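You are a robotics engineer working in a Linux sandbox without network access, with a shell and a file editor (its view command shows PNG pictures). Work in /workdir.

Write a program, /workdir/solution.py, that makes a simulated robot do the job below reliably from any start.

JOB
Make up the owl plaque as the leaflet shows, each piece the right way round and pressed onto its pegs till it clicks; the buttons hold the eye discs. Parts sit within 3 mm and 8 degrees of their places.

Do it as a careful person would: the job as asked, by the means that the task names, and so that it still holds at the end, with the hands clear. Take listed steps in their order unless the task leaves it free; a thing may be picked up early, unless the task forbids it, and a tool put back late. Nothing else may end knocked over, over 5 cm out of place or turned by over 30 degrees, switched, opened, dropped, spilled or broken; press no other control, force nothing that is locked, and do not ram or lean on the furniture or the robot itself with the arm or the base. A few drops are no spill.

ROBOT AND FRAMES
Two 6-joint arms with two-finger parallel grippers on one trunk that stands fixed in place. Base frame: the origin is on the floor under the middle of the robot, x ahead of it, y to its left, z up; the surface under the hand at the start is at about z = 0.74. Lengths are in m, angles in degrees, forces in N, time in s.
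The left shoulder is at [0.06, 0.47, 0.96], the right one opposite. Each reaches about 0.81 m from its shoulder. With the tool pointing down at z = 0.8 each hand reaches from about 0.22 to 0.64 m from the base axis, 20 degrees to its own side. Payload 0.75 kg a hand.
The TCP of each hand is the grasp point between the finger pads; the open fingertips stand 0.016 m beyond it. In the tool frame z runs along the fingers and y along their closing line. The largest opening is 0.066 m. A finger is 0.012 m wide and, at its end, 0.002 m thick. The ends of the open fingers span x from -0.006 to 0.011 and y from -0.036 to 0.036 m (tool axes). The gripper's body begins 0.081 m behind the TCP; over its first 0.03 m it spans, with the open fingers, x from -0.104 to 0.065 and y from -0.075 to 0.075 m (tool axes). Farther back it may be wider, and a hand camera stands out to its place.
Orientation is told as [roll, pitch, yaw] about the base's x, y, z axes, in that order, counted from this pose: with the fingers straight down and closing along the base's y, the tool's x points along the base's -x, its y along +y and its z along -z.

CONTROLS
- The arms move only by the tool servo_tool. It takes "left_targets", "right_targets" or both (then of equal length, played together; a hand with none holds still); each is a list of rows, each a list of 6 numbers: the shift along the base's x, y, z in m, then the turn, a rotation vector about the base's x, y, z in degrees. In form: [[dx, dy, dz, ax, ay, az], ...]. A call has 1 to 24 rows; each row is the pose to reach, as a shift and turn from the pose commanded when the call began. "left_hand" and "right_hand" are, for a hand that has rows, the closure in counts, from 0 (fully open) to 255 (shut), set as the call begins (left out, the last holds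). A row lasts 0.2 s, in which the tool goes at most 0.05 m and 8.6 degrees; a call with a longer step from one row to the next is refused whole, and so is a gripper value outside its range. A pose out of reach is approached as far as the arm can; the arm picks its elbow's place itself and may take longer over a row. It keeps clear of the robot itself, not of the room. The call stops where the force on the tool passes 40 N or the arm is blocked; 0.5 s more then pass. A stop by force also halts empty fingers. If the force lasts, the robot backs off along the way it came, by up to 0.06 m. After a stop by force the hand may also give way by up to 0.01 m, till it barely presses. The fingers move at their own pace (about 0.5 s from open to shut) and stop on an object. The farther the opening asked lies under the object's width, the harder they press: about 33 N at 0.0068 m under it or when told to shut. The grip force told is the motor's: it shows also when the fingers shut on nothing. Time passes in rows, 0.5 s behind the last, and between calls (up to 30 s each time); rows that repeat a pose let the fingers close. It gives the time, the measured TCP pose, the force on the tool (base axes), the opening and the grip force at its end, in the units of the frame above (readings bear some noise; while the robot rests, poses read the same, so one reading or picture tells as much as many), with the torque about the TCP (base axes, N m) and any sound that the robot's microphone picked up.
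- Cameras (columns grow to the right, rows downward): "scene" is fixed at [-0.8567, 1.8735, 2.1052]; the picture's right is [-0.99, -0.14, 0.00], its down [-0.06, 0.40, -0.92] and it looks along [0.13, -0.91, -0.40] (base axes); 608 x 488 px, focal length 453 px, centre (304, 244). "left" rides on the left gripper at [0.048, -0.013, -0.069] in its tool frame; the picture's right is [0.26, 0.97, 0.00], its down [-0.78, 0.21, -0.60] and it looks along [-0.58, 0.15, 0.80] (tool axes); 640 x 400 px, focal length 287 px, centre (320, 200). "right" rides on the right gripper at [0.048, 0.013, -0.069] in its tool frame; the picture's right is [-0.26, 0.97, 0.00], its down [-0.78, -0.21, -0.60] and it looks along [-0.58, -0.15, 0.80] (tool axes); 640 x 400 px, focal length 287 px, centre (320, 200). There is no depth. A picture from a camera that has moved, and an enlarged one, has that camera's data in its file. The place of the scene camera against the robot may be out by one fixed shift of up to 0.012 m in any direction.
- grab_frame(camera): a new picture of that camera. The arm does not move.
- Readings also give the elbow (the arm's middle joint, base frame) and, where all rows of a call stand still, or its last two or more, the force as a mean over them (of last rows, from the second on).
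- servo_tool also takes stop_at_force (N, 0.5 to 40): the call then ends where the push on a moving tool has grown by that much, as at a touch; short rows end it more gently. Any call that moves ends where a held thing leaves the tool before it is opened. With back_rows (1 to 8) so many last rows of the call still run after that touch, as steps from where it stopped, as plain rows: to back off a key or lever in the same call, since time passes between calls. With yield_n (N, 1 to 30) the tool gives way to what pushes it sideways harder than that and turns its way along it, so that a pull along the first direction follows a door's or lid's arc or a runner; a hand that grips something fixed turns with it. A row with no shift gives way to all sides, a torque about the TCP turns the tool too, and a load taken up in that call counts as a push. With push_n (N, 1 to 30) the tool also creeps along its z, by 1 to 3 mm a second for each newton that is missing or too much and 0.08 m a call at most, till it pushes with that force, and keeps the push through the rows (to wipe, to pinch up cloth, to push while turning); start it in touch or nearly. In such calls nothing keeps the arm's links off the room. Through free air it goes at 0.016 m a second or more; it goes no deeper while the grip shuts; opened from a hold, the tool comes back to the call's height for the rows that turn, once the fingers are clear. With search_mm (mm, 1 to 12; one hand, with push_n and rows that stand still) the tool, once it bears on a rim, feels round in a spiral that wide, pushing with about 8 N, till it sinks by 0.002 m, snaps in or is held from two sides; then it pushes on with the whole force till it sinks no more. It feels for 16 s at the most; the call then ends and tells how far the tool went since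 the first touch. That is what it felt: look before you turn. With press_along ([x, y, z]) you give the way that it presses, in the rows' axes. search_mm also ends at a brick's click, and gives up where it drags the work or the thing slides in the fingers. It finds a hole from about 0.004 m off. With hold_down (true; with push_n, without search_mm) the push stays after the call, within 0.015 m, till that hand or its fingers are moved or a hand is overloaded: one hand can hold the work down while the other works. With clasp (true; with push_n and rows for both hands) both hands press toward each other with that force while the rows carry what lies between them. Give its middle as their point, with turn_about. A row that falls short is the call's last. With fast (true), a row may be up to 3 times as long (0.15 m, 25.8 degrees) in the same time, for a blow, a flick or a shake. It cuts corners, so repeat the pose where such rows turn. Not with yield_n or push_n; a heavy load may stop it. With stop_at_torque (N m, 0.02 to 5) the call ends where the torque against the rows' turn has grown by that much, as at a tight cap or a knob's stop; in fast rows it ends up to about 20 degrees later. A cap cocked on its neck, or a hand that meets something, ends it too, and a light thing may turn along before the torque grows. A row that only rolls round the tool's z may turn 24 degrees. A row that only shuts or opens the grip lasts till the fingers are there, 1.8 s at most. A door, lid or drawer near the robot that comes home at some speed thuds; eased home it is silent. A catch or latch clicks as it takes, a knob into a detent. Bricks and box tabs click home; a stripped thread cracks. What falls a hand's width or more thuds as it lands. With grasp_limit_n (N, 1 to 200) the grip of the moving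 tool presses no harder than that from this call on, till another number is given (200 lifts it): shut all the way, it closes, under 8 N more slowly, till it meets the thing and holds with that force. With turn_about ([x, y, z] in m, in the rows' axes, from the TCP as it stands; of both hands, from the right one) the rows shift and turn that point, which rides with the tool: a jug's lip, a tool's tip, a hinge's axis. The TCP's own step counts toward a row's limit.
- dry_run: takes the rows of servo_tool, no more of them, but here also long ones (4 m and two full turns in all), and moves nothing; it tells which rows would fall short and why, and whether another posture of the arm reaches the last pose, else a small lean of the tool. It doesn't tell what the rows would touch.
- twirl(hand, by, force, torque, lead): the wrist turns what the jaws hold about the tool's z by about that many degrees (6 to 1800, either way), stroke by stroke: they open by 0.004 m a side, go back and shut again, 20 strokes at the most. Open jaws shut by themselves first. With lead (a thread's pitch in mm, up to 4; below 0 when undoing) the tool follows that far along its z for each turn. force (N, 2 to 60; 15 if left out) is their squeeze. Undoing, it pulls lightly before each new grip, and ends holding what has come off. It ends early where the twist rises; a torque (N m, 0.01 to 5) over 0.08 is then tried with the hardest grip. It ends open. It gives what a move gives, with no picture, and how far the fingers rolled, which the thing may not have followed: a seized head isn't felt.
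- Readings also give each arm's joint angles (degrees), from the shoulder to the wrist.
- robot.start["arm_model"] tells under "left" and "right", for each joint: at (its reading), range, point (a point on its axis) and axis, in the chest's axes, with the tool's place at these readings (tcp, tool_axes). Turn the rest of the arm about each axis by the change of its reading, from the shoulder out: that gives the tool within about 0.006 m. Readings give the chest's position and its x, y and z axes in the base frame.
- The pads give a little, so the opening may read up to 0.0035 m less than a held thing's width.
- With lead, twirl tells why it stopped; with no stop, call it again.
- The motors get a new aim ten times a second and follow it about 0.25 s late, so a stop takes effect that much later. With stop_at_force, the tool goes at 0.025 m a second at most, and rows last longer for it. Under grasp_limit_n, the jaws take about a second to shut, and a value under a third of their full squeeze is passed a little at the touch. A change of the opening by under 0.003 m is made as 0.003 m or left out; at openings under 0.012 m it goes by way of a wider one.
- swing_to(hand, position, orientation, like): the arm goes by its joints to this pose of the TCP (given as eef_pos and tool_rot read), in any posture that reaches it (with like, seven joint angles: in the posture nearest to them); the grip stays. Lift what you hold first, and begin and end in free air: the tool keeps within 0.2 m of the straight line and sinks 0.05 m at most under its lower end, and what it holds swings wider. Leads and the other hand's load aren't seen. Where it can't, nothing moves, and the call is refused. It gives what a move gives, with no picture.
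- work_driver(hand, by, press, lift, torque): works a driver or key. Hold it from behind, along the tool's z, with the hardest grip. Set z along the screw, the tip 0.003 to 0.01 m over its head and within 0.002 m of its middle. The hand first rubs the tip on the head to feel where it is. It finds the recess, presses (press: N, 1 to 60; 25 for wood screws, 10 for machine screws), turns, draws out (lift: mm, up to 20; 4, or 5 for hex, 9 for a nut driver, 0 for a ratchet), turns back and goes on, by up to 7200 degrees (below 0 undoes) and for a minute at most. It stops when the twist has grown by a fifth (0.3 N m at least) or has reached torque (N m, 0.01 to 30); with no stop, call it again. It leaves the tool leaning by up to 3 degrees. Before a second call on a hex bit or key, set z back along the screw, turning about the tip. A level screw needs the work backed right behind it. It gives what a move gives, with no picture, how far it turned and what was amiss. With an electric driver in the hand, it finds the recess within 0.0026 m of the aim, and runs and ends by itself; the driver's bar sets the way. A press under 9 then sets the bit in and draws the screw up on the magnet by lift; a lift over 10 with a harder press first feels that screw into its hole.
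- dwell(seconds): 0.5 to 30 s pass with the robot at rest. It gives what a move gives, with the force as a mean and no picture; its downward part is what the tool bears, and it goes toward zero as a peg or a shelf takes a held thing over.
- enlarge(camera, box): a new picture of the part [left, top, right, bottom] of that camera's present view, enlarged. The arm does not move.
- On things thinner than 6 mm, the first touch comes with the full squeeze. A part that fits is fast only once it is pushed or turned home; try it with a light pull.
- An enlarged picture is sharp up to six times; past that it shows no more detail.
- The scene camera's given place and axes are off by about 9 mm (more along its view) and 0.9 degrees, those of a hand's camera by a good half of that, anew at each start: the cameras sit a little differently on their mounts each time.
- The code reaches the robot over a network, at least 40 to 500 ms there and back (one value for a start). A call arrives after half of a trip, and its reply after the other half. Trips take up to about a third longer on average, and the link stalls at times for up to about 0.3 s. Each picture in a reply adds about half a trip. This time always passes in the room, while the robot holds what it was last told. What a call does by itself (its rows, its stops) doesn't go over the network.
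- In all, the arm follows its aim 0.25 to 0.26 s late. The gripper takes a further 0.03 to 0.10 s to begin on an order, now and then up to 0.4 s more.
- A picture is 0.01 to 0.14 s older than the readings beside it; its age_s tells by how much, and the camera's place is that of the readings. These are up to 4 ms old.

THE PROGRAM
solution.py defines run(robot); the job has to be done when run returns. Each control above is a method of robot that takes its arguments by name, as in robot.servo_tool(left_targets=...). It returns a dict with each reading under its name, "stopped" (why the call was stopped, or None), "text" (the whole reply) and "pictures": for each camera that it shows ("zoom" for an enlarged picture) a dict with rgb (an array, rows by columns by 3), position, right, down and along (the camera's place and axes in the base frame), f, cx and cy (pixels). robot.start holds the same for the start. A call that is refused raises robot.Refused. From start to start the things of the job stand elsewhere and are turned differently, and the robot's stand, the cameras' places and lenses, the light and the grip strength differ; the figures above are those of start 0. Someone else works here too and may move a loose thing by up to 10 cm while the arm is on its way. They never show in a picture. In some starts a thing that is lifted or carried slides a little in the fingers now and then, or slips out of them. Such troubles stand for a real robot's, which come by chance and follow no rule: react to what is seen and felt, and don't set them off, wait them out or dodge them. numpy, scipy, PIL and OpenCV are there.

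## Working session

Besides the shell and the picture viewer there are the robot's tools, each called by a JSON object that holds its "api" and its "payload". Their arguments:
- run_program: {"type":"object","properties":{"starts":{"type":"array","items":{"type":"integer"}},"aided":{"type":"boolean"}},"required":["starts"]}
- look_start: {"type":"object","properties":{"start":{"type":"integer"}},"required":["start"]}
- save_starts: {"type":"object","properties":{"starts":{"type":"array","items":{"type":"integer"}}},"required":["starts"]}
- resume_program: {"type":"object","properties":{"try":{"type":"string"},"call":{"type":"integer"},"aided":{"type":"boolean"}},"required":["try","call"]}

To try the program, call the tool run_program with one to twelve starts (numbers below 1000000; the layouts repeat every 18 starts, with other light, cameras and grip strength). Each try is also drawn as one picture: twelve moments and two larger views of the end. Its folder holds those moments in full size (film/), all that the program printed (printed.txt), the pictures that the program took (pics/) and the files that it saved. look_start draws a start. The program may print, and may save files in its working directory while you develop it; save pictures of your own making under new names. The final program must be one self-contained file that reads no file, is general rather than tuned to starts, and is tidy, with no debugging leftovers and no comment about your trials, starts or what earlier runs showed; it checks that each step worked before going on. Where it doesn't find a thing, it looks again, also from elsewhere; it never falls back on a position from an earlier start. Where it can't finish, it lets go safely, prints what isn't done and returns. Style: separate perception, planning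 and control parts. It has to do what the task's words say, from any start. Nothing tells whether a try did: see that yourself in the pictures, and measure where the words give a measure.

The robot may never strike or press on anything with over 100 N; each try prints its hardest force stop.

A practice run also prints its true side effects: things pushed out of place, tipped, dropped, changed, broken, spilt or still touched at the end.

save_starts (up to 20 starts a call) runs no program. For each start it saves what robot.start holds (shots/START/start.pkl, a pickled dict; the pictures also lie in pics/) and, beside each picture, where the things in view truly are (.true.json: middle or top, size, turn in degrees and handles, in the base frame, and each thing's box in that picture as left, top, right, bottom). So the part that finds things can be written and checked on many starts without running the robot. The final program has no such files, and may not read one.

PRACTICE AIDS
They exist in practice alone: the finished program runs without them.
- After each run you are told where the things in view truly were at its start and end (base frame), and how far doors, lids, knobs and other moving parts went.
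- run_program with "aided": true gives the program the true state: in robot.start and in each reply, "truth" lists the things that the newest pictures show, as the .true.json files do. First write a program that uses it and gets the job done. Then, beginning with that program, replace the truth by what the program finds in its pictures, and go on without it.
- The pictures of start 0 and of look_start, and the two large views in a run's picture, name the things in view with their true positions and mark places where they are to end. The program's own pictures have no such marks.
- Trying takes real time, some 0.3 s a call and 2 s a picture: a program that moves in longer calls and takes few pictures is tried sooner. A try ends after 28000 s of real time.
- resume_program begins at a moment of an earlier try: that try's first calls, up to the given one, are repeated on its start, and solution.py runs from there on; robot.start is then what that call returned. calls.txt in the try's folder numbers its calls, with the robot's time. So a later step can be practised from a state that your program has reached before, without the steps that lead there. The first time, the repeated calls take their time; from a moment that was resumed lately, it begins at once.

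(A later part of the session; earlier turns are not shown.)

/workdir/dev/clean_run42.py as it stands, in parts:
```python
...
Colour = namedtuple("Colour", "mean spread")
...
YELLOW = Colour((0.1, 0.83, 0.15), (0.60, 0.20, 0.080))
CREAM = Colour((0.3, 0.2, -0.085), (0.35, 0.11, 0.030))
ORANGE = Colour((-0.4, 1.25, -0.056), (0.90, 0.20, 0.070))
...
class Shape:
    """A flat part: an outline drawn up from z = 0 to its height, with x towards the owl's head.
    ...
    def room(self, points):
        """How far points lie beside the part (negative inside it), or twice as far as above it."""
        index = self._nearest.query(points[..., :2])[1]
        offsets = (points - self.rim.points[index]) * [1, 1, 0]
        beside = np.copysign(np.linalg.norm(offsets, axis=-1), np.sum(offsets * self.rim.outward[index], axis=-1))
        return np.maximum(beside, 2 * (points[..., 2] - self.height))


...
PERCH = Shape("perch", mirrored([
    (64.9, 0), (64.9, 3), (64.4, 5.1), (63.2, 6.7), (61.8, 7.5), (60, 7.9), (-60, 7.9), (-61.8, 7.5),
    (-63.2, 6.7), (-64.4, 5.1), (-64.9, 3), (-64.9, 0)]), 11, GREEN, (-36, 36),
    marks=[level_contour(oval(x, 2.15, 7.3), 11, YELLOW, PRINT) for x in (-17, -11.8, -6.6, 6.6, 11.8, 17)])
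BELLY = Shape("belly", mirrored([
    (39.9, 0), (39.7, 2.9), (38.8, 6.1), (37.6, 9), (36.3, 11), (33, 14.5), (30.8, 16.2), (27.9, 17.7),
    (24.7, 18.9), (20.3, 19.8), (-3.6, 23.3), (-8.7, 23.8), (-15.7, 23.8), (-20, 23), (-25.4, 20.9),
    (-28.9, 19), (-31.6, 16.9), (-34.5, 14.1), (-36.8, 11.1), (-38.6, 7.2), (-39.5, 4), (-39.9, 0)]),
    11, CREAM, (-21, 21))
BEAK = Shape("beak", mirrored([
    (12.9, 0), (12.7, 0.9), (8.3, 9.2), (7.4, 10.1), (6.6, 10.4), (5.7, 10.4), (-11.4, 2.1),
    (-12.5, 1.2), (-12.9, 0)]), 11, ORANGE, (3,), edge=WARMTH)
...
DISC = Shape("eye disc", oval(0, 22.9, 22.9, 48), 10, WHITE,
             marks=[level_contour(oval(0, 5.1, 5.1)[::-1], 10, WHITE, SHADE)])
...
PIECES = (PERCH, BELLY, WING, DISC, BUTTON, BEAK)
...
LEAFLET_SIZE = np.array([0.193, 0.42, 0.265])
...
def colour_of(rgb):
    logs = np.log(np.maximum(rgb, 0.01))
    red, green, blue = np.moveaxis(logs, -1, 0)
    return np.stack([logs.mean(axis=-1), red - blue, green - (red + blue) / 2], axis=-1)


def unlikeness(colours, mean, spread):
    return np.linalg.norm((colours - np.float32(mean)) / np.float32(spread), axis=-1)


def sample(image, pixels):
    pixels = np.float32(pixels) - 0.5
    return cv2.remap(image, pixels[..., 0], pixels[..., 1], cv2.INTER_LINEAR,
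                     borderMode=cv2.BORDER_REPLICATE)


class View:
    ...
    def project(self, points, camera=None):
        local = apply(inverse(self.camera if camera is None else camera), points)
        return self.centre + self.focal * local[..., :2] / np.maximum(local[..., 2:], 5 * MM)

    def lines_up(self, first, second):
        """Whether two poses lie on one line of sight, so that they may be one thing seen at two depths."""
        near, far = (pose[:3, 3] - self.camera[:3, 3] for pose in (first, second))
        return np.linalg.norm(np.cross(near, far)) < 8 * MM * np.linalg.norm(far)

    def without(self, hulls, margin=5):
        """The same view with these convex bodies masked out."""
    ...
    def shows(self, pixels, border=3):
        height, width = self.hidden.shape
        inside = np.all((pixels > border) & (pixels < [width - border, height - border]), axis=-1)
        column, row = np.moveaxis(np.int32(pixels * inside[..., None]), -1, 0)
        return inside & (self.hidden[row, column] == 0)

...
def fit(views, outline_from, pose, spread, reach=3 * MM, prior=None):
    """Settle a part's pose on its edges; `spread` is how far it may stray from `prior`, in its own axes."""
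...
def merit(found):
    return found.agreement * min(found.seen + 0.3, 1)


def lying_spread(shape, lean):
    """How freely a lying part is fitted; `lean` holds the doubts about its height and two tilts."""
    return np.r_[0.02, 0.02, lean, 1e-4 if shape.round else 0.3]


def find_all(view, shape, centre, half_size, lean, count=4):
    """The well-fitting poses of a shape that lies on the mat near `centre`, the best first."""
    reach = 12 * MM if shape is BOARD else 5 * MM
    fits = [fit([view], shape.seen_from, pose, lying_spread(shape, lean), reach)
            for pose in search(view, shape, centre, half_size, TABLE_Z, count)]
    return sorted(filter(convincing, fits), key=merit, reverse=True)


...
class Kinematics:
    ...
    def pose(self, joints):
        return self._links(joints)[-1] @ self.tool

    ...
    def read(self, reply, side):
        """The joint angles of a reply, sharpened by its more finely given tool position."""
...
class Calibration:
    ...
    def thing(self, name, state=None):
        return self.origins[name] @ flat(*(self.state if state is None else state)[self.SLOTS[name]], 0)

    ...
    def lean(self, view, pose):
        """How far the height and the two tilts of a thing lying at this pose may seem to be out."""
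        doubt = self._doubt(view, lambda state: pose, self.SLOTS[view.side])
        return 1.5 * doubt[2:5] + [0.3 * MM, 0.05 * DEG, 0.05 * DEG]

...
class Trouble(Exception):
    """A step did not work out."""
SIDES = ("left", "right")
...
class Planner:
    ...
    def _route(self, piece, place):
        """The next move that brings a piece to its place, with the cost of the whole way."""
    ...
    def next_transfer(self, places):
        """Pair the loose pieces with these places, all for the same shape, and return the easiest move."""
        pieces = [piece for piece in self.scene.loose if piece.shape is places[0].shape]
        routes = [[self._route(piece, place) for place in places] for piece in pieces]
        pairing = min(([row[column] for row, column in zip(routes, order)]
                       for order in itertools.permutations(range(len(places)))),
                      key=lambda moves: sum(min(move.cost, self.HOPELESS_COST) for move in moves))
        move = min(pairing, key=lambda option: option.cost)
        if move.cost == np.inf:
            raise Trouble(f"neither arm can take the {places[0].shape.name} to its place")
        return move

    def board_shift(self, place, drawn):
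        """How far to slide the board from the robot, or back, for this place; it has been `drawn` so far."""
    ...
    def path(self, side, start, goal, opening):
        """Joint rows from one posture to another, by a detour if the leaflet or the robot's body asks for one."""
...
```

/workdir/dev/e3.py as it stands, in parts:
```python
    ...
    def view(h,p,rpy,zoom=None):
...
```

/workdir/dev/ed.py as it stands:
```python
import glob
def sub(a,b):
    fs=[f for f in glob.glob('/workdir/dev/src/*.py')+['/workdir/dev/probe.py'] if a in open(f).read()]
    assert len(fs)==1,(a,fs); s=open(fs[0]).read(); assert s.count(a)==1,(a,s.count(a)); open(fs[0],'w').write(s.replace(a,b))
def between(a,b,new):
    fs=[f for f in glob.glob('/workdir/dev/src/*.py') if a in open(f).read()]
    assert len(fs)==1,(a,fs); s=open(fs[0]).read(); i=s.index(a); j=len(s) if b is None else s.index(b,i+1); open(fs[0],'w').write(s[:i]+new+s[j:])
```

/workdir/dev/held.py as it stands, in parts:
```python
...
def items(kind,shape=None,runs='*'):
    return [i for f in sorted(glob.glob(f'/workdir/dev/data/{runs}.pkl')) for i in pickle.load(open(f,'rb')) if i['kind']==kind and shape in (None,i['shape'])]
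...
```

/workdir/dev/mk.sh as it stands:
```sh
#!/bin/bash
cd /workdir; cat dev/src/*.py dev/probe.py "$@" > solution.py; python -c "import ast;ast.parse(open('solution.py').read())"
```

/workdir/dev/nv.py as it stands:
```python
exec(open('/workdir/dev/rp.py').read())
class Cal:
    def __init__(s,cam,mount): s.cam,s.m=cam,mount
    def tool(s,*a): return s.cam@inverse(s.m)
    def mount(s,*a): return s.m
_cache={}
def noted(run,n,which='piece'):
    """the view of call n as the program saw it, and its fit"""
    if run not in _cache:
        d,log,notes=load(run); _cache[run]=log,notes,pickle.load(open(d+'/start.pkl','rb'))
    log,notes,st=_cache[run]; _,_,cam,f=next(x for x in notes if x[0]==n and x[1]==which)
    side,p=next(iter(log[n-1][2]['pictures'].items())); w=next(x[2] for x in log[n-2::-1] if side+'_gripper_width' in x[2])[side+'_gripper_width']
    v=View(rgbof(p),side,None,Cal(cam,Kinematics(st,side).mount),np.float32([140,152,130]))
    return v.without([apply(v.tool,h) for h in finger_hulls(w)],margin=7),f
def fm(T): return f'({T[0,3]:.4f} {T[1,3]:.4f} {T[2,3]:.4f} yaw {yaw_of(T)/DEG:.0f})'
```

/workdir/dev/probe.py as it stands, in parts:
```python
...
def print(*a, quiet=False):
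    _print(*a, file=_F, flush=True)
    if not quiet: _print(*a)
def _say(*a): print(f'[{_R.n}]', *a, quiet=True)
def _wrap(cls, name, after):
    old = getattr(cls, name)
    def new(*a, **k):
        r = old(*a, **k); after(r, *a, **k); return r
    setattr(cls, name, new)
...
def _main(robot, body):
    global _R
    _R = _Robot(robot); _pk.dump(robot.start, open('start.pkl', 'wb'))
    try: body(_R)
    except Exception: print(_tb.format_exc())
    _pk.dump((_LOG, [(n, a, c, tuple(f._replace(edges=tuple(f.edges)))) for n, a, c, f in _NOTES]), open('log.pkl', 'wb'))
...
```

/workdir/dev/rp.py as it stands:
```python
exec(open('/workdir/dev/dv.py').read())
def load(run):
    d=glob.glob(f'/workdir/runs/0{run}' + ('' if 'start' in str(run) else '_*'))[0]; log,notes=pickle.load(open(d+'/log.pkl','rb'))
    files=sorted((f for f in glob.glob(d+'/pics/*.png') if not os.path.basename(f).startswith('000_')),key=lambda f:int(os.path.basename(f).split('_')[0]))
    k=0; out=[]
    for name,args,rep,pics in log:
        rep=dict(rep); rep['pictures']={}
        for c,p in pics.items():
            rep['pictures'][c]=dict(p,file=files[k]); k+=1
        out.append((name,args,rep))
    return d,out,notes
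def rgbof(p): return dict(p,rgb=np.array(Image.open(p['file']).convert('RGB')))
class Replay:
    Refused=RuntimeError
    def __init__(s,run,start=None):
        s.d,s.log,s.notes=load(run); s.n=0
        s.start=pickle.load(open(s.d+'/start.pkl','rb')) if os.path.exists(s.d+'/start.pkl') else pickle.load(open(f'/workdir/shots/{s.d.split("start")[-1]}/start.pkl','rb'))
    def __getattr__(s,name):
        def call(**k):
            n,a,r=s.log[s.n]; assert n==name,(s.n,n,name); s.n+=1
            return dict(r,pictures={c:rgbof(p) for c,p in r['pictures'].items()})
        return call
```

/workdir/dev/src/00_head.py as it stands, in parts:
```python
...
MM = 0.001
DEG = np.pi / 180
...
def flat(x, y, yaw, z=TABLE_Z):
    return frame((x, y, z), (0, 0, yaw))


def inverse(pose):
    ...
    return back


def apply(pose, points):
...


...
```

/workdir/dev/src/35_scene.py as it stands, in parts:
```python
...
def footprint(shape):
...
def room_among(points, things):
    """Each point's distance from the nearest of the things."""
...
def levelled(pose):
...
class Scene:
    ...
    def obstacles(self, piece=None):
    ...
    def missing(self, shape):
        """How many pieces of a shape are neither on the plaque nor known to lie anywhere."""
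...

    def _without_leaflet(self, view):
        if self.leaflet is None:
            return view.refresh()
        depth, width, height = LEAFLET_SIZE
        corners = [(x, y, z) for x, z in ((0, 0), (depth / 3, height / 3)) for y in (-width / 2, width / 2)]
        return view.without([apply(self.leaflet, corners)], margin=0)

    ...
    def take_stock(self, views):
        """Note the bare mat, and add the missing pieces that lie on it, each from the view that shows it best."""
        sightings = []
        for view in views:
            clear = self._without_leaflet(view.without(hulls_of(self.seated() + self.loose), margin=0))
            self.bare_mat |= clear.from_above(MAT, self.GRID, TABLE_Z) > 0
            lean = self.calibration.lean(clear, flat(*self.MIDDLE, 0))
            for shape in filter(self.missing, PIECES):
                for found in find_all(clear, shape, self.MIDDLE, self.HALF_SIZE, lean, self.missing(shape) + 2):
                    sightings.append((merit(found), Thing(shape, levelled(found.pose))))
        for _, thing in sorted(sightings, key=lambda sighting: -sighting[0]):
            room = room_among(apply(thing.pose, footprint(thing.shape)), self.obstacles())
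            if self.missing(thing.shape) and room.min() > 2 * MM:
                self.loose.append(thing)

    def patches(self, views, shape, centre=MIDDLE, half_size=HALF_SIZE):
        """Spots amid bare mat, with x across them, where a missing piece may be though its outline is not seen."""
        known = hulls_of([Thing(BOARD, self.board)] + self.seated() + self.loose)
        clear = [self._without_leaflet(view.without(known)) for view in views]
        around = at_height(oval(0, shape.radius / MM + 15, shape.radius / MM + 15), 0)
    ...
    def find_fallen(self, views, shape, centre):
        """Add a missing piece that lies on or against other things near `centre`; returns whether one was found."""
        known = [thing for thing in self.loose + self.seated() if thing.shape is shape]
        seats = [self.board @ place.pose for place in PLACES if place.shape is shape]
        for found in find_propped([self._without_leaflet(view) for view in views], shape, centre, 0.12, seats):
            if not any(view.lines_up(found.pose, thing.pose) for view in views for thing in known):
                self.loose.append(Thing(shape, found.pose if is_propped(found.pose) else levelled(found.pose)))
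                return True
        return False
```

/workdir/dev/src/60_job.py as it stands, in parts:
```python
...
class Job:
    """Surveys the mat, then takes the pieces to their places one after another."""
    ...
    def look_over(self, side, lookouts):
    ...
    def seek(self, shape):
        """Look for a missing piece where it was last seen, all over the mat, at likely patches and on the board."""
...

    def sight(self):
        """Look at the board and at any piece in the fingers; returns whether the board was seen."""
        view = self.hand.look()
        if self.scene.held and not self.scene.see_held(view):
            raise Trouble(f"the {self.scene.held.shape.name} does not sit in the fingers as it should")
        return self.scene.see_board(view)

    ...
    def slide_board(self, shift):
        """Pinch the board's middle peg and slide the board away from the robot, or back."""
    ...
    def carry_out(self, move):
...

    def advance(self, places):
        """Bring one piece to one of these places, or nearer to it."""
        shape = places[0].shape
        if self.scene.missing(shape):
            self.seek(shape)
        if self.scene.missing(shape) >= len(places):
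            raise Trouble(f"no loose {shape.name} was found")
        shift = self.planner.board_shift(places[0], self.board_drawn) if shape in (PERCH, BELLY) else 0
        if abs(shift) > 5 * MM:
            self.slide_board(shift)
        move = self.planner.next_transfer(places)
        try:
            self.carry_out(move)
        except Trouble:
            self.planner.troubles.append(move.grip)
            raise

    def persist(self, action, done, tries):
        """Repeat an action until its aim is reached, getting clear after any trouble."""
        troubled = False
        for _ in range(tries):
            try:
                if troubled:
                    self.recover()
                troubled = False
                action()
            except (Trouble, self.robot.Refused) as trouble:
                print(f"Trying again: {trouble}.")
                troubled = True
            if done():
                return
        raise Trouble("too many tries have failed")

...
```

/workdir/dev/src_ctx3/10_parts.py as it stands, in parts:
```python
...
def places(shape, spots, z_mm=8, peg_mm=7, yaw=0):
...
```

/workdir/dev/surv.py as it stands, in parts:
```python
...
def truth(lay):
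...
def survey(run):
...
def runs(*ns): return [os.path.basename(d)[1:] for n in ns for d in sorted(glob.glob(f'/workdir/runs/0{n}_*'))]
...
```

```bash
cd /workdir && python - <<'E'
exec(open('dev/ed.py').read())
sub('''    def _without_leaflet(self, view):
''','''    def _under_leaflet(self, pose):
        if self.leaflet is None:
            return False
        ahead, aside, _ = apply(inverse(self.leaflet), pose[:3, 3])
        return ahead > 0 and abs(aside) < LEAFLET_SIZE[1] / 2

    def _without_leaflet(self, view):
''')
sub('''            if self.missing(thing.shape) and room.min() > 2 * MM:
''','''            if self.missing(thing.shape) and room.min() > 2 * MM and not self._under_leaflet(thing.pose):
''')
sub('''            if not any(view.lines_up(found.pose, thing.pose) for view in views for thing in known):
''','''            is_known = any(view.lines_up(found.pose, thing.pose) for view in views for thing in known)
            if not is_known and not self._under_leaflet(found.pose):
''')
sub('''    def sight(self):
''','''    def take_stock_anew(self):
        """Look the whole mat over and forget where the loose pieces were thought to lie."""
        views = [view for side in SIDES for view in self.look_over(side, self.LOOKOUTS + self.OTHER_LOOKOUTS)]
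        self.scene.loose = []
        self.scene.take_stock(views)

    def sight(self):
''')
between('    def advance(self, places):','    def persist(','''    def advance(self, places):
        """Bring one piece to one of these places, or nearer to it."""
        shape = places[0].shape
        if self.scene.missing(shape):
            self.seek(shape)
        shift = self.planner.board_shift(places[0], self.board_drawn) if shape in (PERCH, BELLY) else 0
        if abs(shift) > 5 * MM:
            self.slide_board(shift)
        try:
            move = self.planner.next_transfer(places)
        except Trouble:
            self.take_stock_anew()
            raise
        try:
            self.carry_out(move)
        except Trouble:
            self.planner.troubles.append(move.grip)
            raise

''')
sub('''        routes = [[self._route(piece, place) for place in places] for piece in pieces]
''','''        if not pieces:
            raise Trouble(f"no loose {places[0].shape.name} was found")
        routes = [[self._route(piece, place) for place in places] for piece in pieces]
''')
E
cat > dev/burn.py <<'E'
__name__='x'
exec(open('/workdir/dev/nv.py').read())
import re
# colour of the pale parts in near views, by light
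for d in sorted(sum((glob.glob(f'/workdir/runs/0{r}_*') for r in (38,41,43)),[])):
    run=os.path.basename(d)[1:]; out=[]; seen=set()
    for l in open(d+'/log.txt'):
        m=re.match(r'\[(\d+)\] piece (belly|eye disc) \(.*agr (\S+)',l)
        if m and m[2] not in seen:
            seen.add(m[2]); v,f=noted(run,int(m[1])); sh=BELLY if m[2]=='belly' else DISC
            px=v.project(apply(f[0],sh.rim.points*[.7,.7,1])); px=px[v.shows(px)]
            c=np.median(colour_of(sample(v.image,px[None]))[0],0); raw=np.median(sample(v.image*v.mat-8,px[None])[0],0)
            out.append('%s %s raw %s unlike %.1f agr %s'%(m[2][-5:],c,raw.round(),unlikeness(c,*sh.colour),m[3]))
    print(run,v.mat.round(),' | '.join(out))
E
python dev/burn.py
```

```text
38_start67 [152. 161. 127.] belly [ 0.32  0.2  -0.08] raw [195. 169. 127.] unlike 0.1 agr 0.93 |  disc [ 0.38  0.03 -0.12] raw [227. 210. 183.] unlike 0.5 agr 0.96
38_start68 [125. 138. 113.] belly [ 0.22  0.23 -0.08] raw [149. 134.  99.] unlike 0.5 agr 0.91 |  disc [ 0.4   0.03 -0.12] raw [189. 181. 164.] unlike 0.5 agr 0.97
38_start69 [114. 132. 114.] belly [ 0.56  0.17 -0.1 ] raw [232. 226. 198.] unlike 0.9 agr 0.99 |  disc [ 0.5   0.03 -0.13] raw [192. 192. 186.] unlike 0.5 agr 0.97
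38_start70 [118. 131. 106.] belly [ 0.48  0.1  -0.11] raw [273. 254. 216.] unlike 1.3 agr 0.86 |  disc [ 0.38  0.05 -0.13] raw [178. 169. 149.] unlike 0.6 agr 0.95
38_start71 [ 90. 100.  79.] belly [ 0.28  0.23 -0.09] raw [188. 173. 133.] unlike 0.2 agr 0.98 |  disc [ 0.49  0.07 -0.12] raw [149. 143. 121.] unlike 0.8 agr 0.95
38_start72 [112. 128. 108.] belly [ 0.34  0.23 -0.08] raw [166. 154. 123.] unlike 0.3 agr 0.95 |  disc [ 0.38  0.05 -0.12] raw [168. 165. 153.] unlike 0.6 agr 0.97
38_start73 [124. 142. 117.] belly [ 0.74  0.15 -0.11] raw [273. 254. 214.] unlike 1.5 agr 0.87 |  disc [ 0.44  0.04 -0.13] raw [197. 195. 179.] unlike 0.4 agr 0.99
38_start74 [118. 135. 111.] belly [ 0.01  0.27 -0.07] raw [135. 125.  94.] unlike 1.2 agr 1.00 |  disc [ 0.3   0.06 -0.12] raw [164. 160. 144.] unlike 0.8 agr 0.96
38_start75 [138. 152. 127.] belly [ 0.16  0.25 -0.08] raw [177. 160. 125.] unlike 0.7 agr 0.96 |  disc [ 0.37  0.04 -0.12] raw [203. 194. 180.] unlike 0.5 agr 0.98
38_start76 [151. 166. 136.] belly [ 0.21  0.22 -0.08] raw [162. 150. 117.] unlike 0.4 agr 1.00 |  disc [ 0.39  0.03 -0.11] raw [227. 220. 197.] unlike 0.7 agr 0.99
41_start107 [ 87. 102.  86.] belly [ 0.17  0.28 -0.07] raw [143. 135. 106.] unlike 0.9 agr 0.97 |  disc [ 0.42  0.1  -0.11] raw [137. 136. 122.] unlike 1.1 agr 0.94
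41_start77 [172. 187. 157.] belly [ 0.29  0.22 -0.08] raw [225. 206. 164.] unlike 0.3 agr 0.96 |  disc [ 0.33  0.04 -0.11] raw [246. 235. 216.] unlike 0.8 agr 0.98
41_start78 [137. 159. 145.] belly [ 0.06  0.29 -0.07] raw [150. 143. 120.] unlike 1.2 agr 0.99 |  disc [ 0.56  0.04 -0.12] raw [247. 250. 250.] unlike 0.7 agr 0.98
41_start79 [ 96. 110.  95.] belly [ 0.4   0.2  -0.09] raw [177. 166. 142.] unlike 0.4 agr 0.87 |  disc [ 0.46  0.07 -0.12] raw [156. 151. 144.] unlike 0.7 agr 0.95
41_start80 [181. 180. 137.] belly [ 0.57  0.14 -0.09] raw [229. 213. 177.] unlike 1.0 agr 0.98 |  disc [ 0.47 -0.14 -0.13] raw [273. 255. 236.] unlike 1.2 agr 0.95
41_start81 [140. 157. 128.] belly [ 0.37  0.2  -0.09] raw [196. 180. 143.] unlike 0.2 agr 1.00 |  disc [ 0.26  0.06 -0.12] raw [188. 180. 161.] unlike 0.9 agr 0.99
41_start82 [157. 172. 148.] belly [ 0.48  0.15 -0.08] raw [253. 242. 213.] unlike 0.7 agr 1.00 |  disc [ 0.47  0.04 -0.12] raw [252. 244. 228.] unlike 0.5 agr 0.99
41_start83 [121. 133. 107.] belly [ 0.53  0.06 -0.11] raw [255. 255. 211.] unlike 1.6 agr 0.86 |  disc [ 0.41  0.04 -0.13] raw [187. 175. 156.] unlike 0.5 agr 0.92
41_start84 [115. 130. 110.] belly [ 0.23  0.25 -0.09] raw [163. 152. 122.] unlike 0.6 agr 0.97 |  disc [ 0.38  0.04 -0.12] raw [172. 168. 157.] unlike 0.5 agr 0.98
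41_start89 [106. 117.  93.] belly [ 0.23  0.22 -0.07] raw [196. 179. 140.] unlike 0.5 agr 0.98 |  disc [ 0.46  0.08 -0.12] raw [175. 164. 140.] unlike 0.9 agr 0.94
43_start100 [106. 117.  93.] 
43_start101 [138. 156. 125.] belly [ 0.31  0.21 -0.08] raw [212. 186. 139.] unlike 0.1 agr 1.00 |  disc [ 0.34  0.03 -0.13] raw [197. 193. 172.] unlike 0.6 agr 0.97
43_start102 [106. 119. 100.] belly [ 0.26  0.24 -0.09] raw [193. 179. 148.] unlike 0.4 agr 1.00 |  disc [ 0.66  0.01 -0.13] raw [208. 204. 193.] unlike 0.8 agr 0.96
43_start103 [138. 148. 120.] belly [ 0.14  0.25 -0.07] raw [187. 165. 124.] unlike 0.7 agr 0.92 |  disc [ 0.47  0.01 -0.12] raw [225. 210. 191.] unlike 0.2 agr 0.95
43_start104 [194. 217. 176.] belly [ 0.27  0.22 -0.07] raw [228. 208. 161.] unlike 0.6 agr 1.00 |  disc [ 0.29  0.05 -0.15] raw [273. 255. 234.] unlike 1.2 agr 0.94
43_start105 [105. 123. 106.] belly [ 0.5   0.17 -0.1 ] raw [224. 218. 191.] unlike 0.8 agr 0.99 |  disc [ 0.5   0.05 -0.13] raw [177. 177. 168.] unlike 0.5 agr 0.95
43_start96 [156. 165. 126.] belly [ 0.56 -0.01 -0.1 ] raw [252. 247. 213.] unlike 2.1 agr 0.70 |  disc [ 0.57 -0.07 -0.16] raw [273. 254. 236.] unlike 1.5 agr 0.97
43_start97 [120. 141. 119.] belly [ 0.3   0.19 -0.09] raw [207. 199. 167.] unlike 0.1 agr 0.90 |  disc [ 0.41  0.05 -0.13] raw [186. 187. 176.] unlike 0.5 agr 0.98
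43_start98 [138. 153. 132.] belly [ 0.54  0.05 -0.13] raw [222. 221. 216.] unlike 2.1 agr 0.96 |  disc [ 0.53  0.03 -0.13] raw [240. 231. 225.] unlike 0.4 agr 0.94
43_start99 [131. 142. 113.] belly [ 0.37  0.22 -0.08] raw [192. 168. 129.] unlike 0.3 agr 0.95 |  disc [ 0.27  0.05 -0.12] raw [175. 162. 142.] unlike 0.9 agr 0.93
```

```bash
cd /workdir && cat > dev/cream.py <<'E'
import sys
__name__='x'
exec(open('/workdir/dev/surv.py').read())
exec(open('/workdir/dev/nv.py').read().split('\n',1)[1])
import re
V={'old':BELLY,'new':Shape('belly',BELLY.outline,11,Colour((0.35,0.16,-0.09),(0.35,0.13,0.030)),(-21,21)),
   'new2':Shape('belly',BELLY.outline,11,Colour((0.35,0.15,-0.095),(0.35,0.15,0.033)),(-21,21))}
for run in runs(*sys.argv[1:]):
    job,views=survey(run)
    if job is None: continue
    sc=job.scene; T=truth(int(run.split('start')[1])%18); s=run
    for k,shape in V.items():
        best=0; false=0
        for view in views:
            clear=sc._without_leaflet(view.without([],margin=0)); lean=sc.calibration.lean(clear,flat(*sc.MIDDLE,0))
            for f in find_all(clear,shape,sc.MIDDLE,sc.HALF_SIZE,lean,3):
                if any(n=='belly' and np.linalg.norm(c-f.pose[:2,3])<.025 for n,c in T): best=max(best,merit(f))
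                elif not sc._under_leaflet(f.pose) and room_among(apply(levelled(f.pose),footprint(shape)),sc.obstacles()).min()>2*MM: false=max(false,merit(f))
        ag=[]
        for l in open(glob.glob(f'/workdir/runs/0{run}')[0]+'/log.txt'):
            m=re.match(r'\[(\d+)\] piece belly \(',l)
            if m:
                v,f=noted(run,int(m[1])); g=fit([v],shape.seen_from,f[0],lying_spread(shape,[MM,DEG,DEG])); ag.append(g.agreement)
        s+=' | %s %.2f false %.2f near %.2f'%(k,best,false,min(ag,default=0))
    print(s,flush=True)
E
(python dev/cream.py 43 38 > /tmp/s1.txt 2>&1 &  python dev/cream.py 41 36 34 > /tmp/s2.txt 2>&1; wait); cat /tmp/s1.txt /tmp/s2.txt
```

```text
43_start100 | old 0.00 false 0.00 near 0.00 | new 0.92 false 0.00 near 0.00 | new2 0.96 false 0.00 near 0.00
43_start101 | old 1.00 false 0.00 near 0.92 | new 1.00 false 0.00 near 0.95 | new2 1.00 false 0.00 near 0.95
43_start102 | old 1.00 false 0.00 near 0.88 | new 1.00 false 0.00 near 0.89 | new2 1.00 false 0.00 near 0.88
43_start103 | old 0.00 false 0.00 near 0.86 | new 0.00 false 0.00 near 0.91 | new2 0.00 false 0.00 near 0.92
43_start104 | old 0.60 false 0.58 near 0.92 | new 0.62 false 0.62 near 0.93 | new2 0.62 false 0.62 near 0.93
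43_start105 | old 1.00 false 0.00 near 0.99 | new 1.00 false 0.00 near 0.99 | new2 1.00 false 0.00 near 0.99
43_start96 | old 0.00 false 0.00 near 0.70 | new 0.00 false 0.00 near 0.87 | new2 0.65 false 0.00 near 0.88
43_start97 | old 0.97 false 0.54 near 0.85 | new 0.97 false 0.60 near 0.86 | new2 0.98 false 0.60 near 0.87
43_start98 | old 0.98 false 0.00 near 0.93 | new 1.00 false 0.00 near 0.99 | new2 1.00 false 0.00 near 0.99
43_start99 | old 1.00 false 0.50 near 0.93 | new 1.00 false 0.59 near 0.93 | new2 1.00 false 0.60 near 0.93
38_start67 | old 0.86 false 0.00 near 0.87 | new 0.93 false 0.00 near 0.92 | new2 0.96 false 0.00 near 0.92
38_start68 | old 0.92 false 0.00 near 0.90 | new 0.99 false 0.49 near 0.90 | new2 0.99 false 0.53 near 0.90
38_start69 | old 0.99 false 0.00 near 1.00 | new 0.99 false 0.00 near 1.00 | new2 0.99 false 0.00 near 1.00
38_start70 | old 1.00 false 0.00 near 0.86 | new 1.00 false 0.50 near 0.94 | new2 1.00 false 0.00 near 0.97
38_start71 | old 0.99 false 0.00 near 0.96 | new 0.99 false 0.00 near 0.95 | new2 0.99 false 0.00 near 0.96
38_start72 | old 0.99 false 0.00 near 0.94 | new 1.00 false 0.57 near 0.94 | new2 1.00 false 0.57 near 0.94
38_start73 | old 0.69 false 0.00 near 0.87 | new 0.00 false 0.00 near 0.92 | new2 0.00 false 0.00 near 0.92
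38_start74 | old 0.89 false 0.00 near 0.99 | new 0.99 false 0.00 near 0.99 | new2 0.99 false 0.00 near 0.99
38_start75 | old 0.98 false 0.00 near 0.91 | new 0.99 false 0.00 near 0.91 | new2 0.99 false 0.00 near 0.91
38_start76 | old 0.92 false 0.00 near 1.00 | new 0.92 false 0.51 near 1.00 | new2 0.95 false 0.63 near 1.00
41_start107 | old 0.98 false 0.00 near 0.94 | new 0.99 false 0.00 near 0.94 | new2 0.99 false 0.00 near 0.94
41_start77 | old 0.98 false 0.00 near 0.93 | new 0.98 false 0.00 near 0.93 | new2 0.98 false 0.00 near 0.93
41_start78 | old 0.97 false 0.56 near 0.88 | new 0.97 false 0.56 near 0.88 | new2 0.97 false 0.56 near 0.88
41_start79 | old 0.99 false 0.60 near 0.82 | new 0.99 false 0.63 near 0.84 | new2 0.99 false 0.63 near 0.82
41_start80 | old 1.00 false 0.00 near 0.98 | new 1.00 false 0.00 near 1.00 | new2 1.00 false 0.00 near 1.00
41_start81 | old 0.99 false 0.00 near 0.99 | new 1.00 false 0.00 near 0.99 | new2 1.00 false 0.00 near 0.99
41_start82 | old 0.97 false 0.00 near 0.91 | new 0.00 false 0.00 near 0.98 | new2 0.00 false 0.00 near 0.98
41_start83 | old 0.53 false 0.49 near 0.87 | new 0.69 false 0.55 near 0.93 | new2 0.80 false 0.60 near 0.95
41_start84 | old 1.00 false 0.00 near 0.90 | new 1.00 false 0.00 near 0.90 | new2 1.00 false 0.00 near 0.90
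41_start89 | old 0.97 false 0.00 near 0.95 | new 0.98 false 0.00 near 0.95 | new2 0.99 false 0.00 near 0.95
36_start54 | old 1.00 false 0.00 near 0.91 | new 1.00 false 0.00 near 0.92 | new2 1.00 false 0.00 near 0.92
36_start60 | old 0.88 false 0.57 near 0.87 | new 0.99 false 0.61 near 0.86 | new2 1.00 false 0.60 near 0.86
36_start61 | old 0.99 false 0.63 near 0.91 | new 0.99 false 0.64 near 0.91 | new2 0.99 false 0.64 near 0.91
36_start62 | old 0.79 false 0.00 near 0.78 | new 0.93 false 0.00 near 0.91 | new2 0.97 false 0.00 near 0.97
36_start63 | old 1.00 false 0.00 near 0.96 | new 1.00 false 0.00 near 0.96 | new2 1.00 false 0.00 near 0.96
36_start64 | old 0.00 false 0.00 near 0.92 | new 0.00 false 0.00 near 0.97 | new2 0.00 false 0.00 near 0.98
36_start65 | old 1.00 false 0.00 near 0.92 | new 1.00 false 0.00 near 0.99 | new2 1.00 false 0.57 near 0.99
36_start66 | old 1.00 false 0.00 near 0.89 | new 1.00 false 0.00 near 0.89 | new2 1.00 false 0.00 near 0.88
34_start3 | old 0.97 false 0.00 near 0.91 | new 0.99 false 0.00 near 0.90 | new2 1.00 false 0.00 near 0.90
34_start54 | old 1.00 false 0.00 near 0.92 | new 1.00 false 0.00 near 0.92 | new2 1.00 false 0.54 near 0.92
34_start55 | old 0.76 false 0.00 near 0.63 | new 0.82 false 0.00 near 0.77 | new2 0.82 false 0.00 near 0.79
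34_start56 | old 0.93 false 0.00 near 0.95 | new 0.98 false 0.46 near 0.95 | new2 0.98 false 0.00 near 0.95
34_start57 | old 0.99 false 0.00 near 0.93 | new 0.99 false 0.00 near 0.93 | new2 0.99 false 0.00 near 0.93
34_start58 | old 0.99 false 0.47 near 0.88 | new 0.99 false 0.59 near 0.88 | new2 0.99 false 0.64 near 0.88
34_start59 | old 1.00 false 0.00 near 0.96 | new 1.00 false 0.00 near 0.96 | new2 1.00 false 0.00 near 0.95
34_start7 | old 0.99 false 0.00 near 0.70 | new 0.99 false 0.60 near 0.74 | new2 0.99 false 0.60 near 0.72
```

```bash
cd /workdir && sed -e "s/V={'old':BELLY,'new':Shape('belly',BELLY.outline,11,Colour((0.35,0.16,-0.09),(0.35,0.13,0.030)),(-21,21)),/V={/" -e "s/for k,shape in V.items():/for k,shape in [(6,V['new2']),(10,V['new2'])]:/" -e "s/lean,3)/lean,k)/" -e "s/if m:/if 0:/" dev/cream.py > dev/cream2.py && (time python dev/cream2.py 43 38 > /tmp/s1.txt 2>&1 &  python dev/cream2.py 41 36 34 > /tmp/s2.txt 2>&1; wait); cat /tmp/s1.txt /tmp/s2.txt | sed 's/ near 0.00//g' | awk '$4<0.9 || $9<0.9 || $6>0.62 || $11>0.62'
```

```text
43_start102 | 6 1.00 false 0.57 | 10 1.00 false 0.63
43_start103 | 6 0.00 false 0.00 | 10 0.96 false 0.00
43_start104 | 6 0.62 false 0.62 | 10 0.62 false 0.62
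43_start96 | 6 0.65 false 0.00 | 10 0.65 false 0.47
38_start73 | 6 0.00 false 0.00 | 10 0.00 false 0.00
38_start76 | 6 0.95 false 0.63 | 10 0.95 false 0.65
41_start79 | 6 0.99 false 0.63 | 10 0.99 false 0.66
41_start82 | 6 0.00 false 0.00 | 10 0.97 false 0.00
41_start83 | 6 0.80 false 0.60 | 10 0.80 false 0.60
36_start60 | 6 1.00 false 0.65 | 10 1.00 false 0.66
36_start61 | 6 0.99 false 0.64 | 10 0.99 false 0.64
36_start64 | 6 0.00 false 0.00 | 10 0.92 false 0.00
34_start55 | 6 0.82 false 0.00 | 10 0.82 false 0.00
34_start58 | 6 0.99 false 0.64 | 10 1.00 false 0.64
real	5m34.013s
user	5m19.987s
sys	0m8.230s
```

```bash
cd /workdir && python - <<'E'
exec(open('dev/ed.py').read())
sub('CREAM = Colour((0.3, 0.2, -0.085), (0.35, 0.11, 0.030))','CREAM = Colour((0.35, 0.15, -0.095), (0.35, 0.15, 0.033))')
sub('''        sightings = []
        for view in views:
''','''        sightings, known = [], len(self.loose)
        for view in views:
''')
sub('''                self.loose.append(thing)

''','''                self.loose.append(thing)
        # With the new pieces masked out, one that they have outshone may stand out.
        if len(self.loose) > known and any(map(self.missing, PIECES)):
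            self.take_stock(views)

''')
E
cat > dev/stock3.py <<'E'
import sys
__name__='x'
exec(open('/workdir/dev/surv.py').read())
EXTRA={10:[('beak',np.array([.548,-.131]))],13:[('eye button',np.array([.26,-.28]))]}
for run in runs(*sys.argv[1:]):
    job,views=survey(run)
    if job is None: continue
    sc=job.scene; lay=int(run.split('start')[1])%18; T=truth(lay)+EXTRA.get(lay,[]); t0=time.process_time(); sc.take_stock(views)
    print(run,'%.1fs'%(time.process_time()-t0),'missing',[s.name for s in PIECES if sc.missing(s)],'false',[(t.shape.name,t.pose[:2,3].round(3)) for t in sc.loose if not any(n==t.shape.name and np.linalg.norm(c-t.pose[:2,3])<.02 for n,c in T)],flush=True)
E
(python dev/stock3.py 43 38 > /tmp/s1.txt 2>&1 &  python dev/stock3.py 41 36 34 > /tmp/s2.txt 2>&1; wait); cat /tmp/s1.txt /tmp/s2.txt | grep -v "missing \[\] false \[\]"; cat /tmp/s1.txt /tmp/s2.txt | wc -l; head -3 /tmp/s1.txt
```

```text
43_start103 19.6s missing ['eye button'] false []
38_start71 20.1s missing ['eye button'] false []
38_start72 17.2s missing ['beak'] false []
38_start73 21.1s missing ['belly'] false []
41_start107 15.1s missing ['eye button'] false []
41_start89 22.7s missing ['eye button'] false []
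36_start54 14.8s missing ['beak'] false []
34_start54 12.6s missing ['beak'] false []
46
43_start100 12.8s missing [] false []
43_start101 13.7s missing [] false []
43_start102 15.5s missing [] false []
```

```bash
cd /workdir && cp -r dev/src dev/src_run44 && cat > dev/x16.py <<'E'
_wrap(Job, 'review', lambda r, j: _say('REVIEWED'))
_wrap(Job, 'take_stock_anew', lambda r, j: _say('ANEW'))
def _plant(r, j):
    L = j.scene.loose
    for i, t in enumerate(L):
        if t.shape is BELLY: L[i] = t._replace(pose=j.scene.leaflet @ flat(0.05, 0, 0, 0))
    beak = next((t for t in L if t.shape is BEAK), None); disc = next(t for t in L if t.shape is DISC)
    if beak: j.scene.loose = [t for t in L if t is not beak and t is not disc] + [disc._replace(pose=beak.pose)]
def _body(r):
    j = Job(r); j.run()
    j.look_over('right', [(0.33, 0.12, 0.98, 0, 10)])
def run(robot): _main(robot, _body)
E
cp dev/x16.py dev/x15.py; sed -i '/^def _plant/,/^    if beak/d' dev/x15.py; echo "_wrap(Job, 'survey', _plant)" >> dev/x16.py; dev/mk.sh dev/x16.py; cat dev/x15.py
```

```text
_wrap(Job, 'review', lambda r, j: _say('REVIEWED'))
_wrap(Job, 'take_stock_anew', lambda r, j: _say('ANEW'))
def _body(r):
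    j = Job(r); j.run()
    j.look_over('right', [(0.33, 0.12, 0.98, 0, 10)])
def run(robot): _main(robot, _body)
```

{"api": "run_program", "payload": {"starts": [100,98]}}

```text
start 100: the program ran to its end; ended at 980 s after 635 calls; force stops 0; side effects: none; picture: runs/044_start100/film.png
truly, at the start (base frame, m): owl back board middle [0.396, -0.13, 0.753], turned -90.0 degrees; eye disc middle [0.453, 0.073, 0.745], turned -121.0 degrees; eye disc middle [0.288, -0.436, 0.745], turned -31.0 degrees; owl perch middle [0.479, -0.372, 0.745], turned -171.0 degrees; owl belly middle [0.263, 0.058, 0.745], turned 32.0 degrees; owl beak middle [0.548, -0.131, 0.745], turned 34.0 degrees; owl wing middle [0.586, 0.149, 0.745], turned 143.0 degrees; owl wing middle [0.29, -0.267, 0.745], turned 110.0 degrees; eye button middle [0.393, -0.26, 0.745], turned 82.0 degrees; eye button middle [0.471, -0.251, 0.745], turned 61.0 degrees
truly, at the end (base frame, m): owl back board middle [0.419, -0.11, 0.753], turned -91.0 degrees; eye disc middle [0.473, -0.141, 0.754], turned 178.0 degrees; eye disc middle [0.474, -0.079, 0.754], turned -132.0 degrees; owl perch middle [0.321, -0.108, 0.755], turned -91.0 degrees; owl belly middle [0.381, -0.109, 0.755], turned -91.0 degrees; owl beak middle [0.437, -0.11, 0.755], turned -88.0 degrees; owl wing middle [0.388, -0.16, 0.755], turned -91.0 degrees; owl wing middle [0.389, -0.058, 0.755], turned -91.0 degrees; eye button middle [0.473, -0.141, 0.765], turned 101.0 degrees; eye button middle [0.474, -0.079, 0.765], turned 80.0 degrees; pink mailer right outer wall middle [0.266, 0.545, 0.741], turned to -0.0 degrees (shut 90.0, open 0.0); pink mailer right back ear middle [0.355, 0.554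, 0.741], turned to 0.0 degrees (shut 90.0, open 0.0); pink mailer right lid wing middle [0.446, 0.565, 0.741], turned to 0.0 degrees (shut 90.0, open 0.0); pink mailer middle [0.266, 0.67, 0.741], turned -90.0 degrees; pink mailer back wall middle [0.356, 0.67, 0.741], turned to -0.0 degrees (shut 90.0, open 0.0); pink mailer front wall middle [0.175, 0.67, 0.741], turned to 0.0 degrees (shut 90.0, open 0.0)
truly, parts that move: pink mailer right inner wall turns from 90 (shut) to 0 (open) degrees: 0 at the start, 0 to 0 on the way, 0 at the end; pink mailer right wall top turns from 90 (shut) to 0 (open) degrees: 0 at the start, 0 to 0 on the way, 0 at the end; pink mailer right outer wall turns from 90 (shut) to 0 (open) degrees: -0 at the start, -0 to -0 on the way, -0 at the end; pink mailer right back ear turns from 90 (shut) to 0 (open) degrees: 0 at the start, 0 to 0 on the way, 0 at the end; pink mailer right front ear turns from 90 (shut) to 0 (open) degrees: -0 at the start, -0 to -0 on the way, -0 at the end; pink mailer right lid wing turns from 90 (shut) to 0 (open) degrees: 0 at the start, 0 to 0 on the way, 0 at the end; pink mailer back wall turns from 90 (shut) to 0 (open) degrees: -0 at the start, -0 to -0 on the way, -0 at the end; pink mailer front wall turns from 90 (shut) to 0 (open) degrees: 0 at the start, 0 to 0 on the way, 0 at the end
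Trying again: the perch does not go onto its pegs.
Trying again: neither arm can take the belly to its place.
The owl plaque is made up.

start 98: the program ran to its end; ended at 709 s after 525 calls; force stops 0; side effects: none; picture: runs/044_start98/film.png
truly, at the start (base frame, m): owl back board middle [0.446, -0.03, 0.753], turned -90.0 degrees; eye disc middle [0.464, -0.165, 0.745], turned -123.0 degrees; eye disc middle [0.493, -0.353, 0.745], turned 168.0 degrees; owl perch middle [0.344, -0.245, 0.745], turned -51.0 degrees; owl belly middle [0.358, 0.123, 0.745], turned -49.0 degrees; owl beak middle [0.382, 0.248, 0.745], turned -25.0 degrees; owl wing middle [0.474, 0.195, 0.745], turned 21.0 degrees; owl wing middle [0.421, -0.375, 0.745], turned -7.0 degrees; eye button middle [0.372, -0.146, 0.745], turned -70.0 degrees; eye button middle [0.444, -0.271, 0.745], turned -12.0 degrees; bead box middle [0.288, 0.485, 0.749], turned -82.0 degrees; owl leaflet middle [0.703, -0.086, 0.873], turned -97.0 degrees
truly, at the end (base frame, m): owl back board middle [0.456, -0.029, 0.753], turned -89.0 degrees; eye disc middle [0.511, -0.06, 0.754], turned 118.0 degrees; eye disc middle [0.51, 0.002, 0.754], turned -12.0 degrees; owl perch middle [0.357, -0.03, 0.755], turned -90.0 degrees; owl belly middle [0.417, -0.029, 0.755], turned -89.0 degrees; owl beak middle [0.474, -0.029, 0.755], turned -89.0 degrees; owl wing middle [0.425, 0.022, 0.755], turned -90.0 degrees; owl wing middle [0.426, -0.08, 0.755], turned -90.0 degrees; eye button middle [0.511, -0.059, 0.765], turned 90.0 degrees; eye button middle [0.51, 0.003, 0.765], turned -173.0 degrees; bead box middle [0.288, 0.485, 0.749], turned -82.0 degrees; owl leaflet middle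 [0.703, -0.086, 0.873], turned -97.0 degrees
truly, parts that move: pink mailer right inner wall turns from 90 (shut) to 0 (open) degrees: 0 at the start, 0 to 0 on the way, 0 at the end; pink mailer right lid wing turns from 90 (shut) to 0 (open) degrees: 0 at the start, 0 to 0 on the way, 0 at the end; pink mailer lid turns from 90 (shut) to 0 (open) degrees: -0 at the start, -0 to -0 on the way, -0 at the end; pink mailer right wall top turns from 90 (shut) to 0 (open) degrees: 0 at the start, 0 to 0 on the way, 0 at the end; pink mailer right outer wall turns from 90 (shut) to 0 (open) degrees: -0 at the start, -0 to -0 on the way, -0 at the end; pink mailer right back ear turns from 90 (shut) to 0 (open) degrees: 0 at the start, 0 to 0 on the way, 0 at the end; pink mailer right front ear turns from 90 (shut) to 0 (open) degrees: -0 at the start, -0 to -0 on the way, -0 at the end
Trying again: neither arm can take the belly to its place.
The owl plaque is made up.
```

```bash
cd /workdir && dev/mk.sh dev/x15.py
```

```text
(no output)
```

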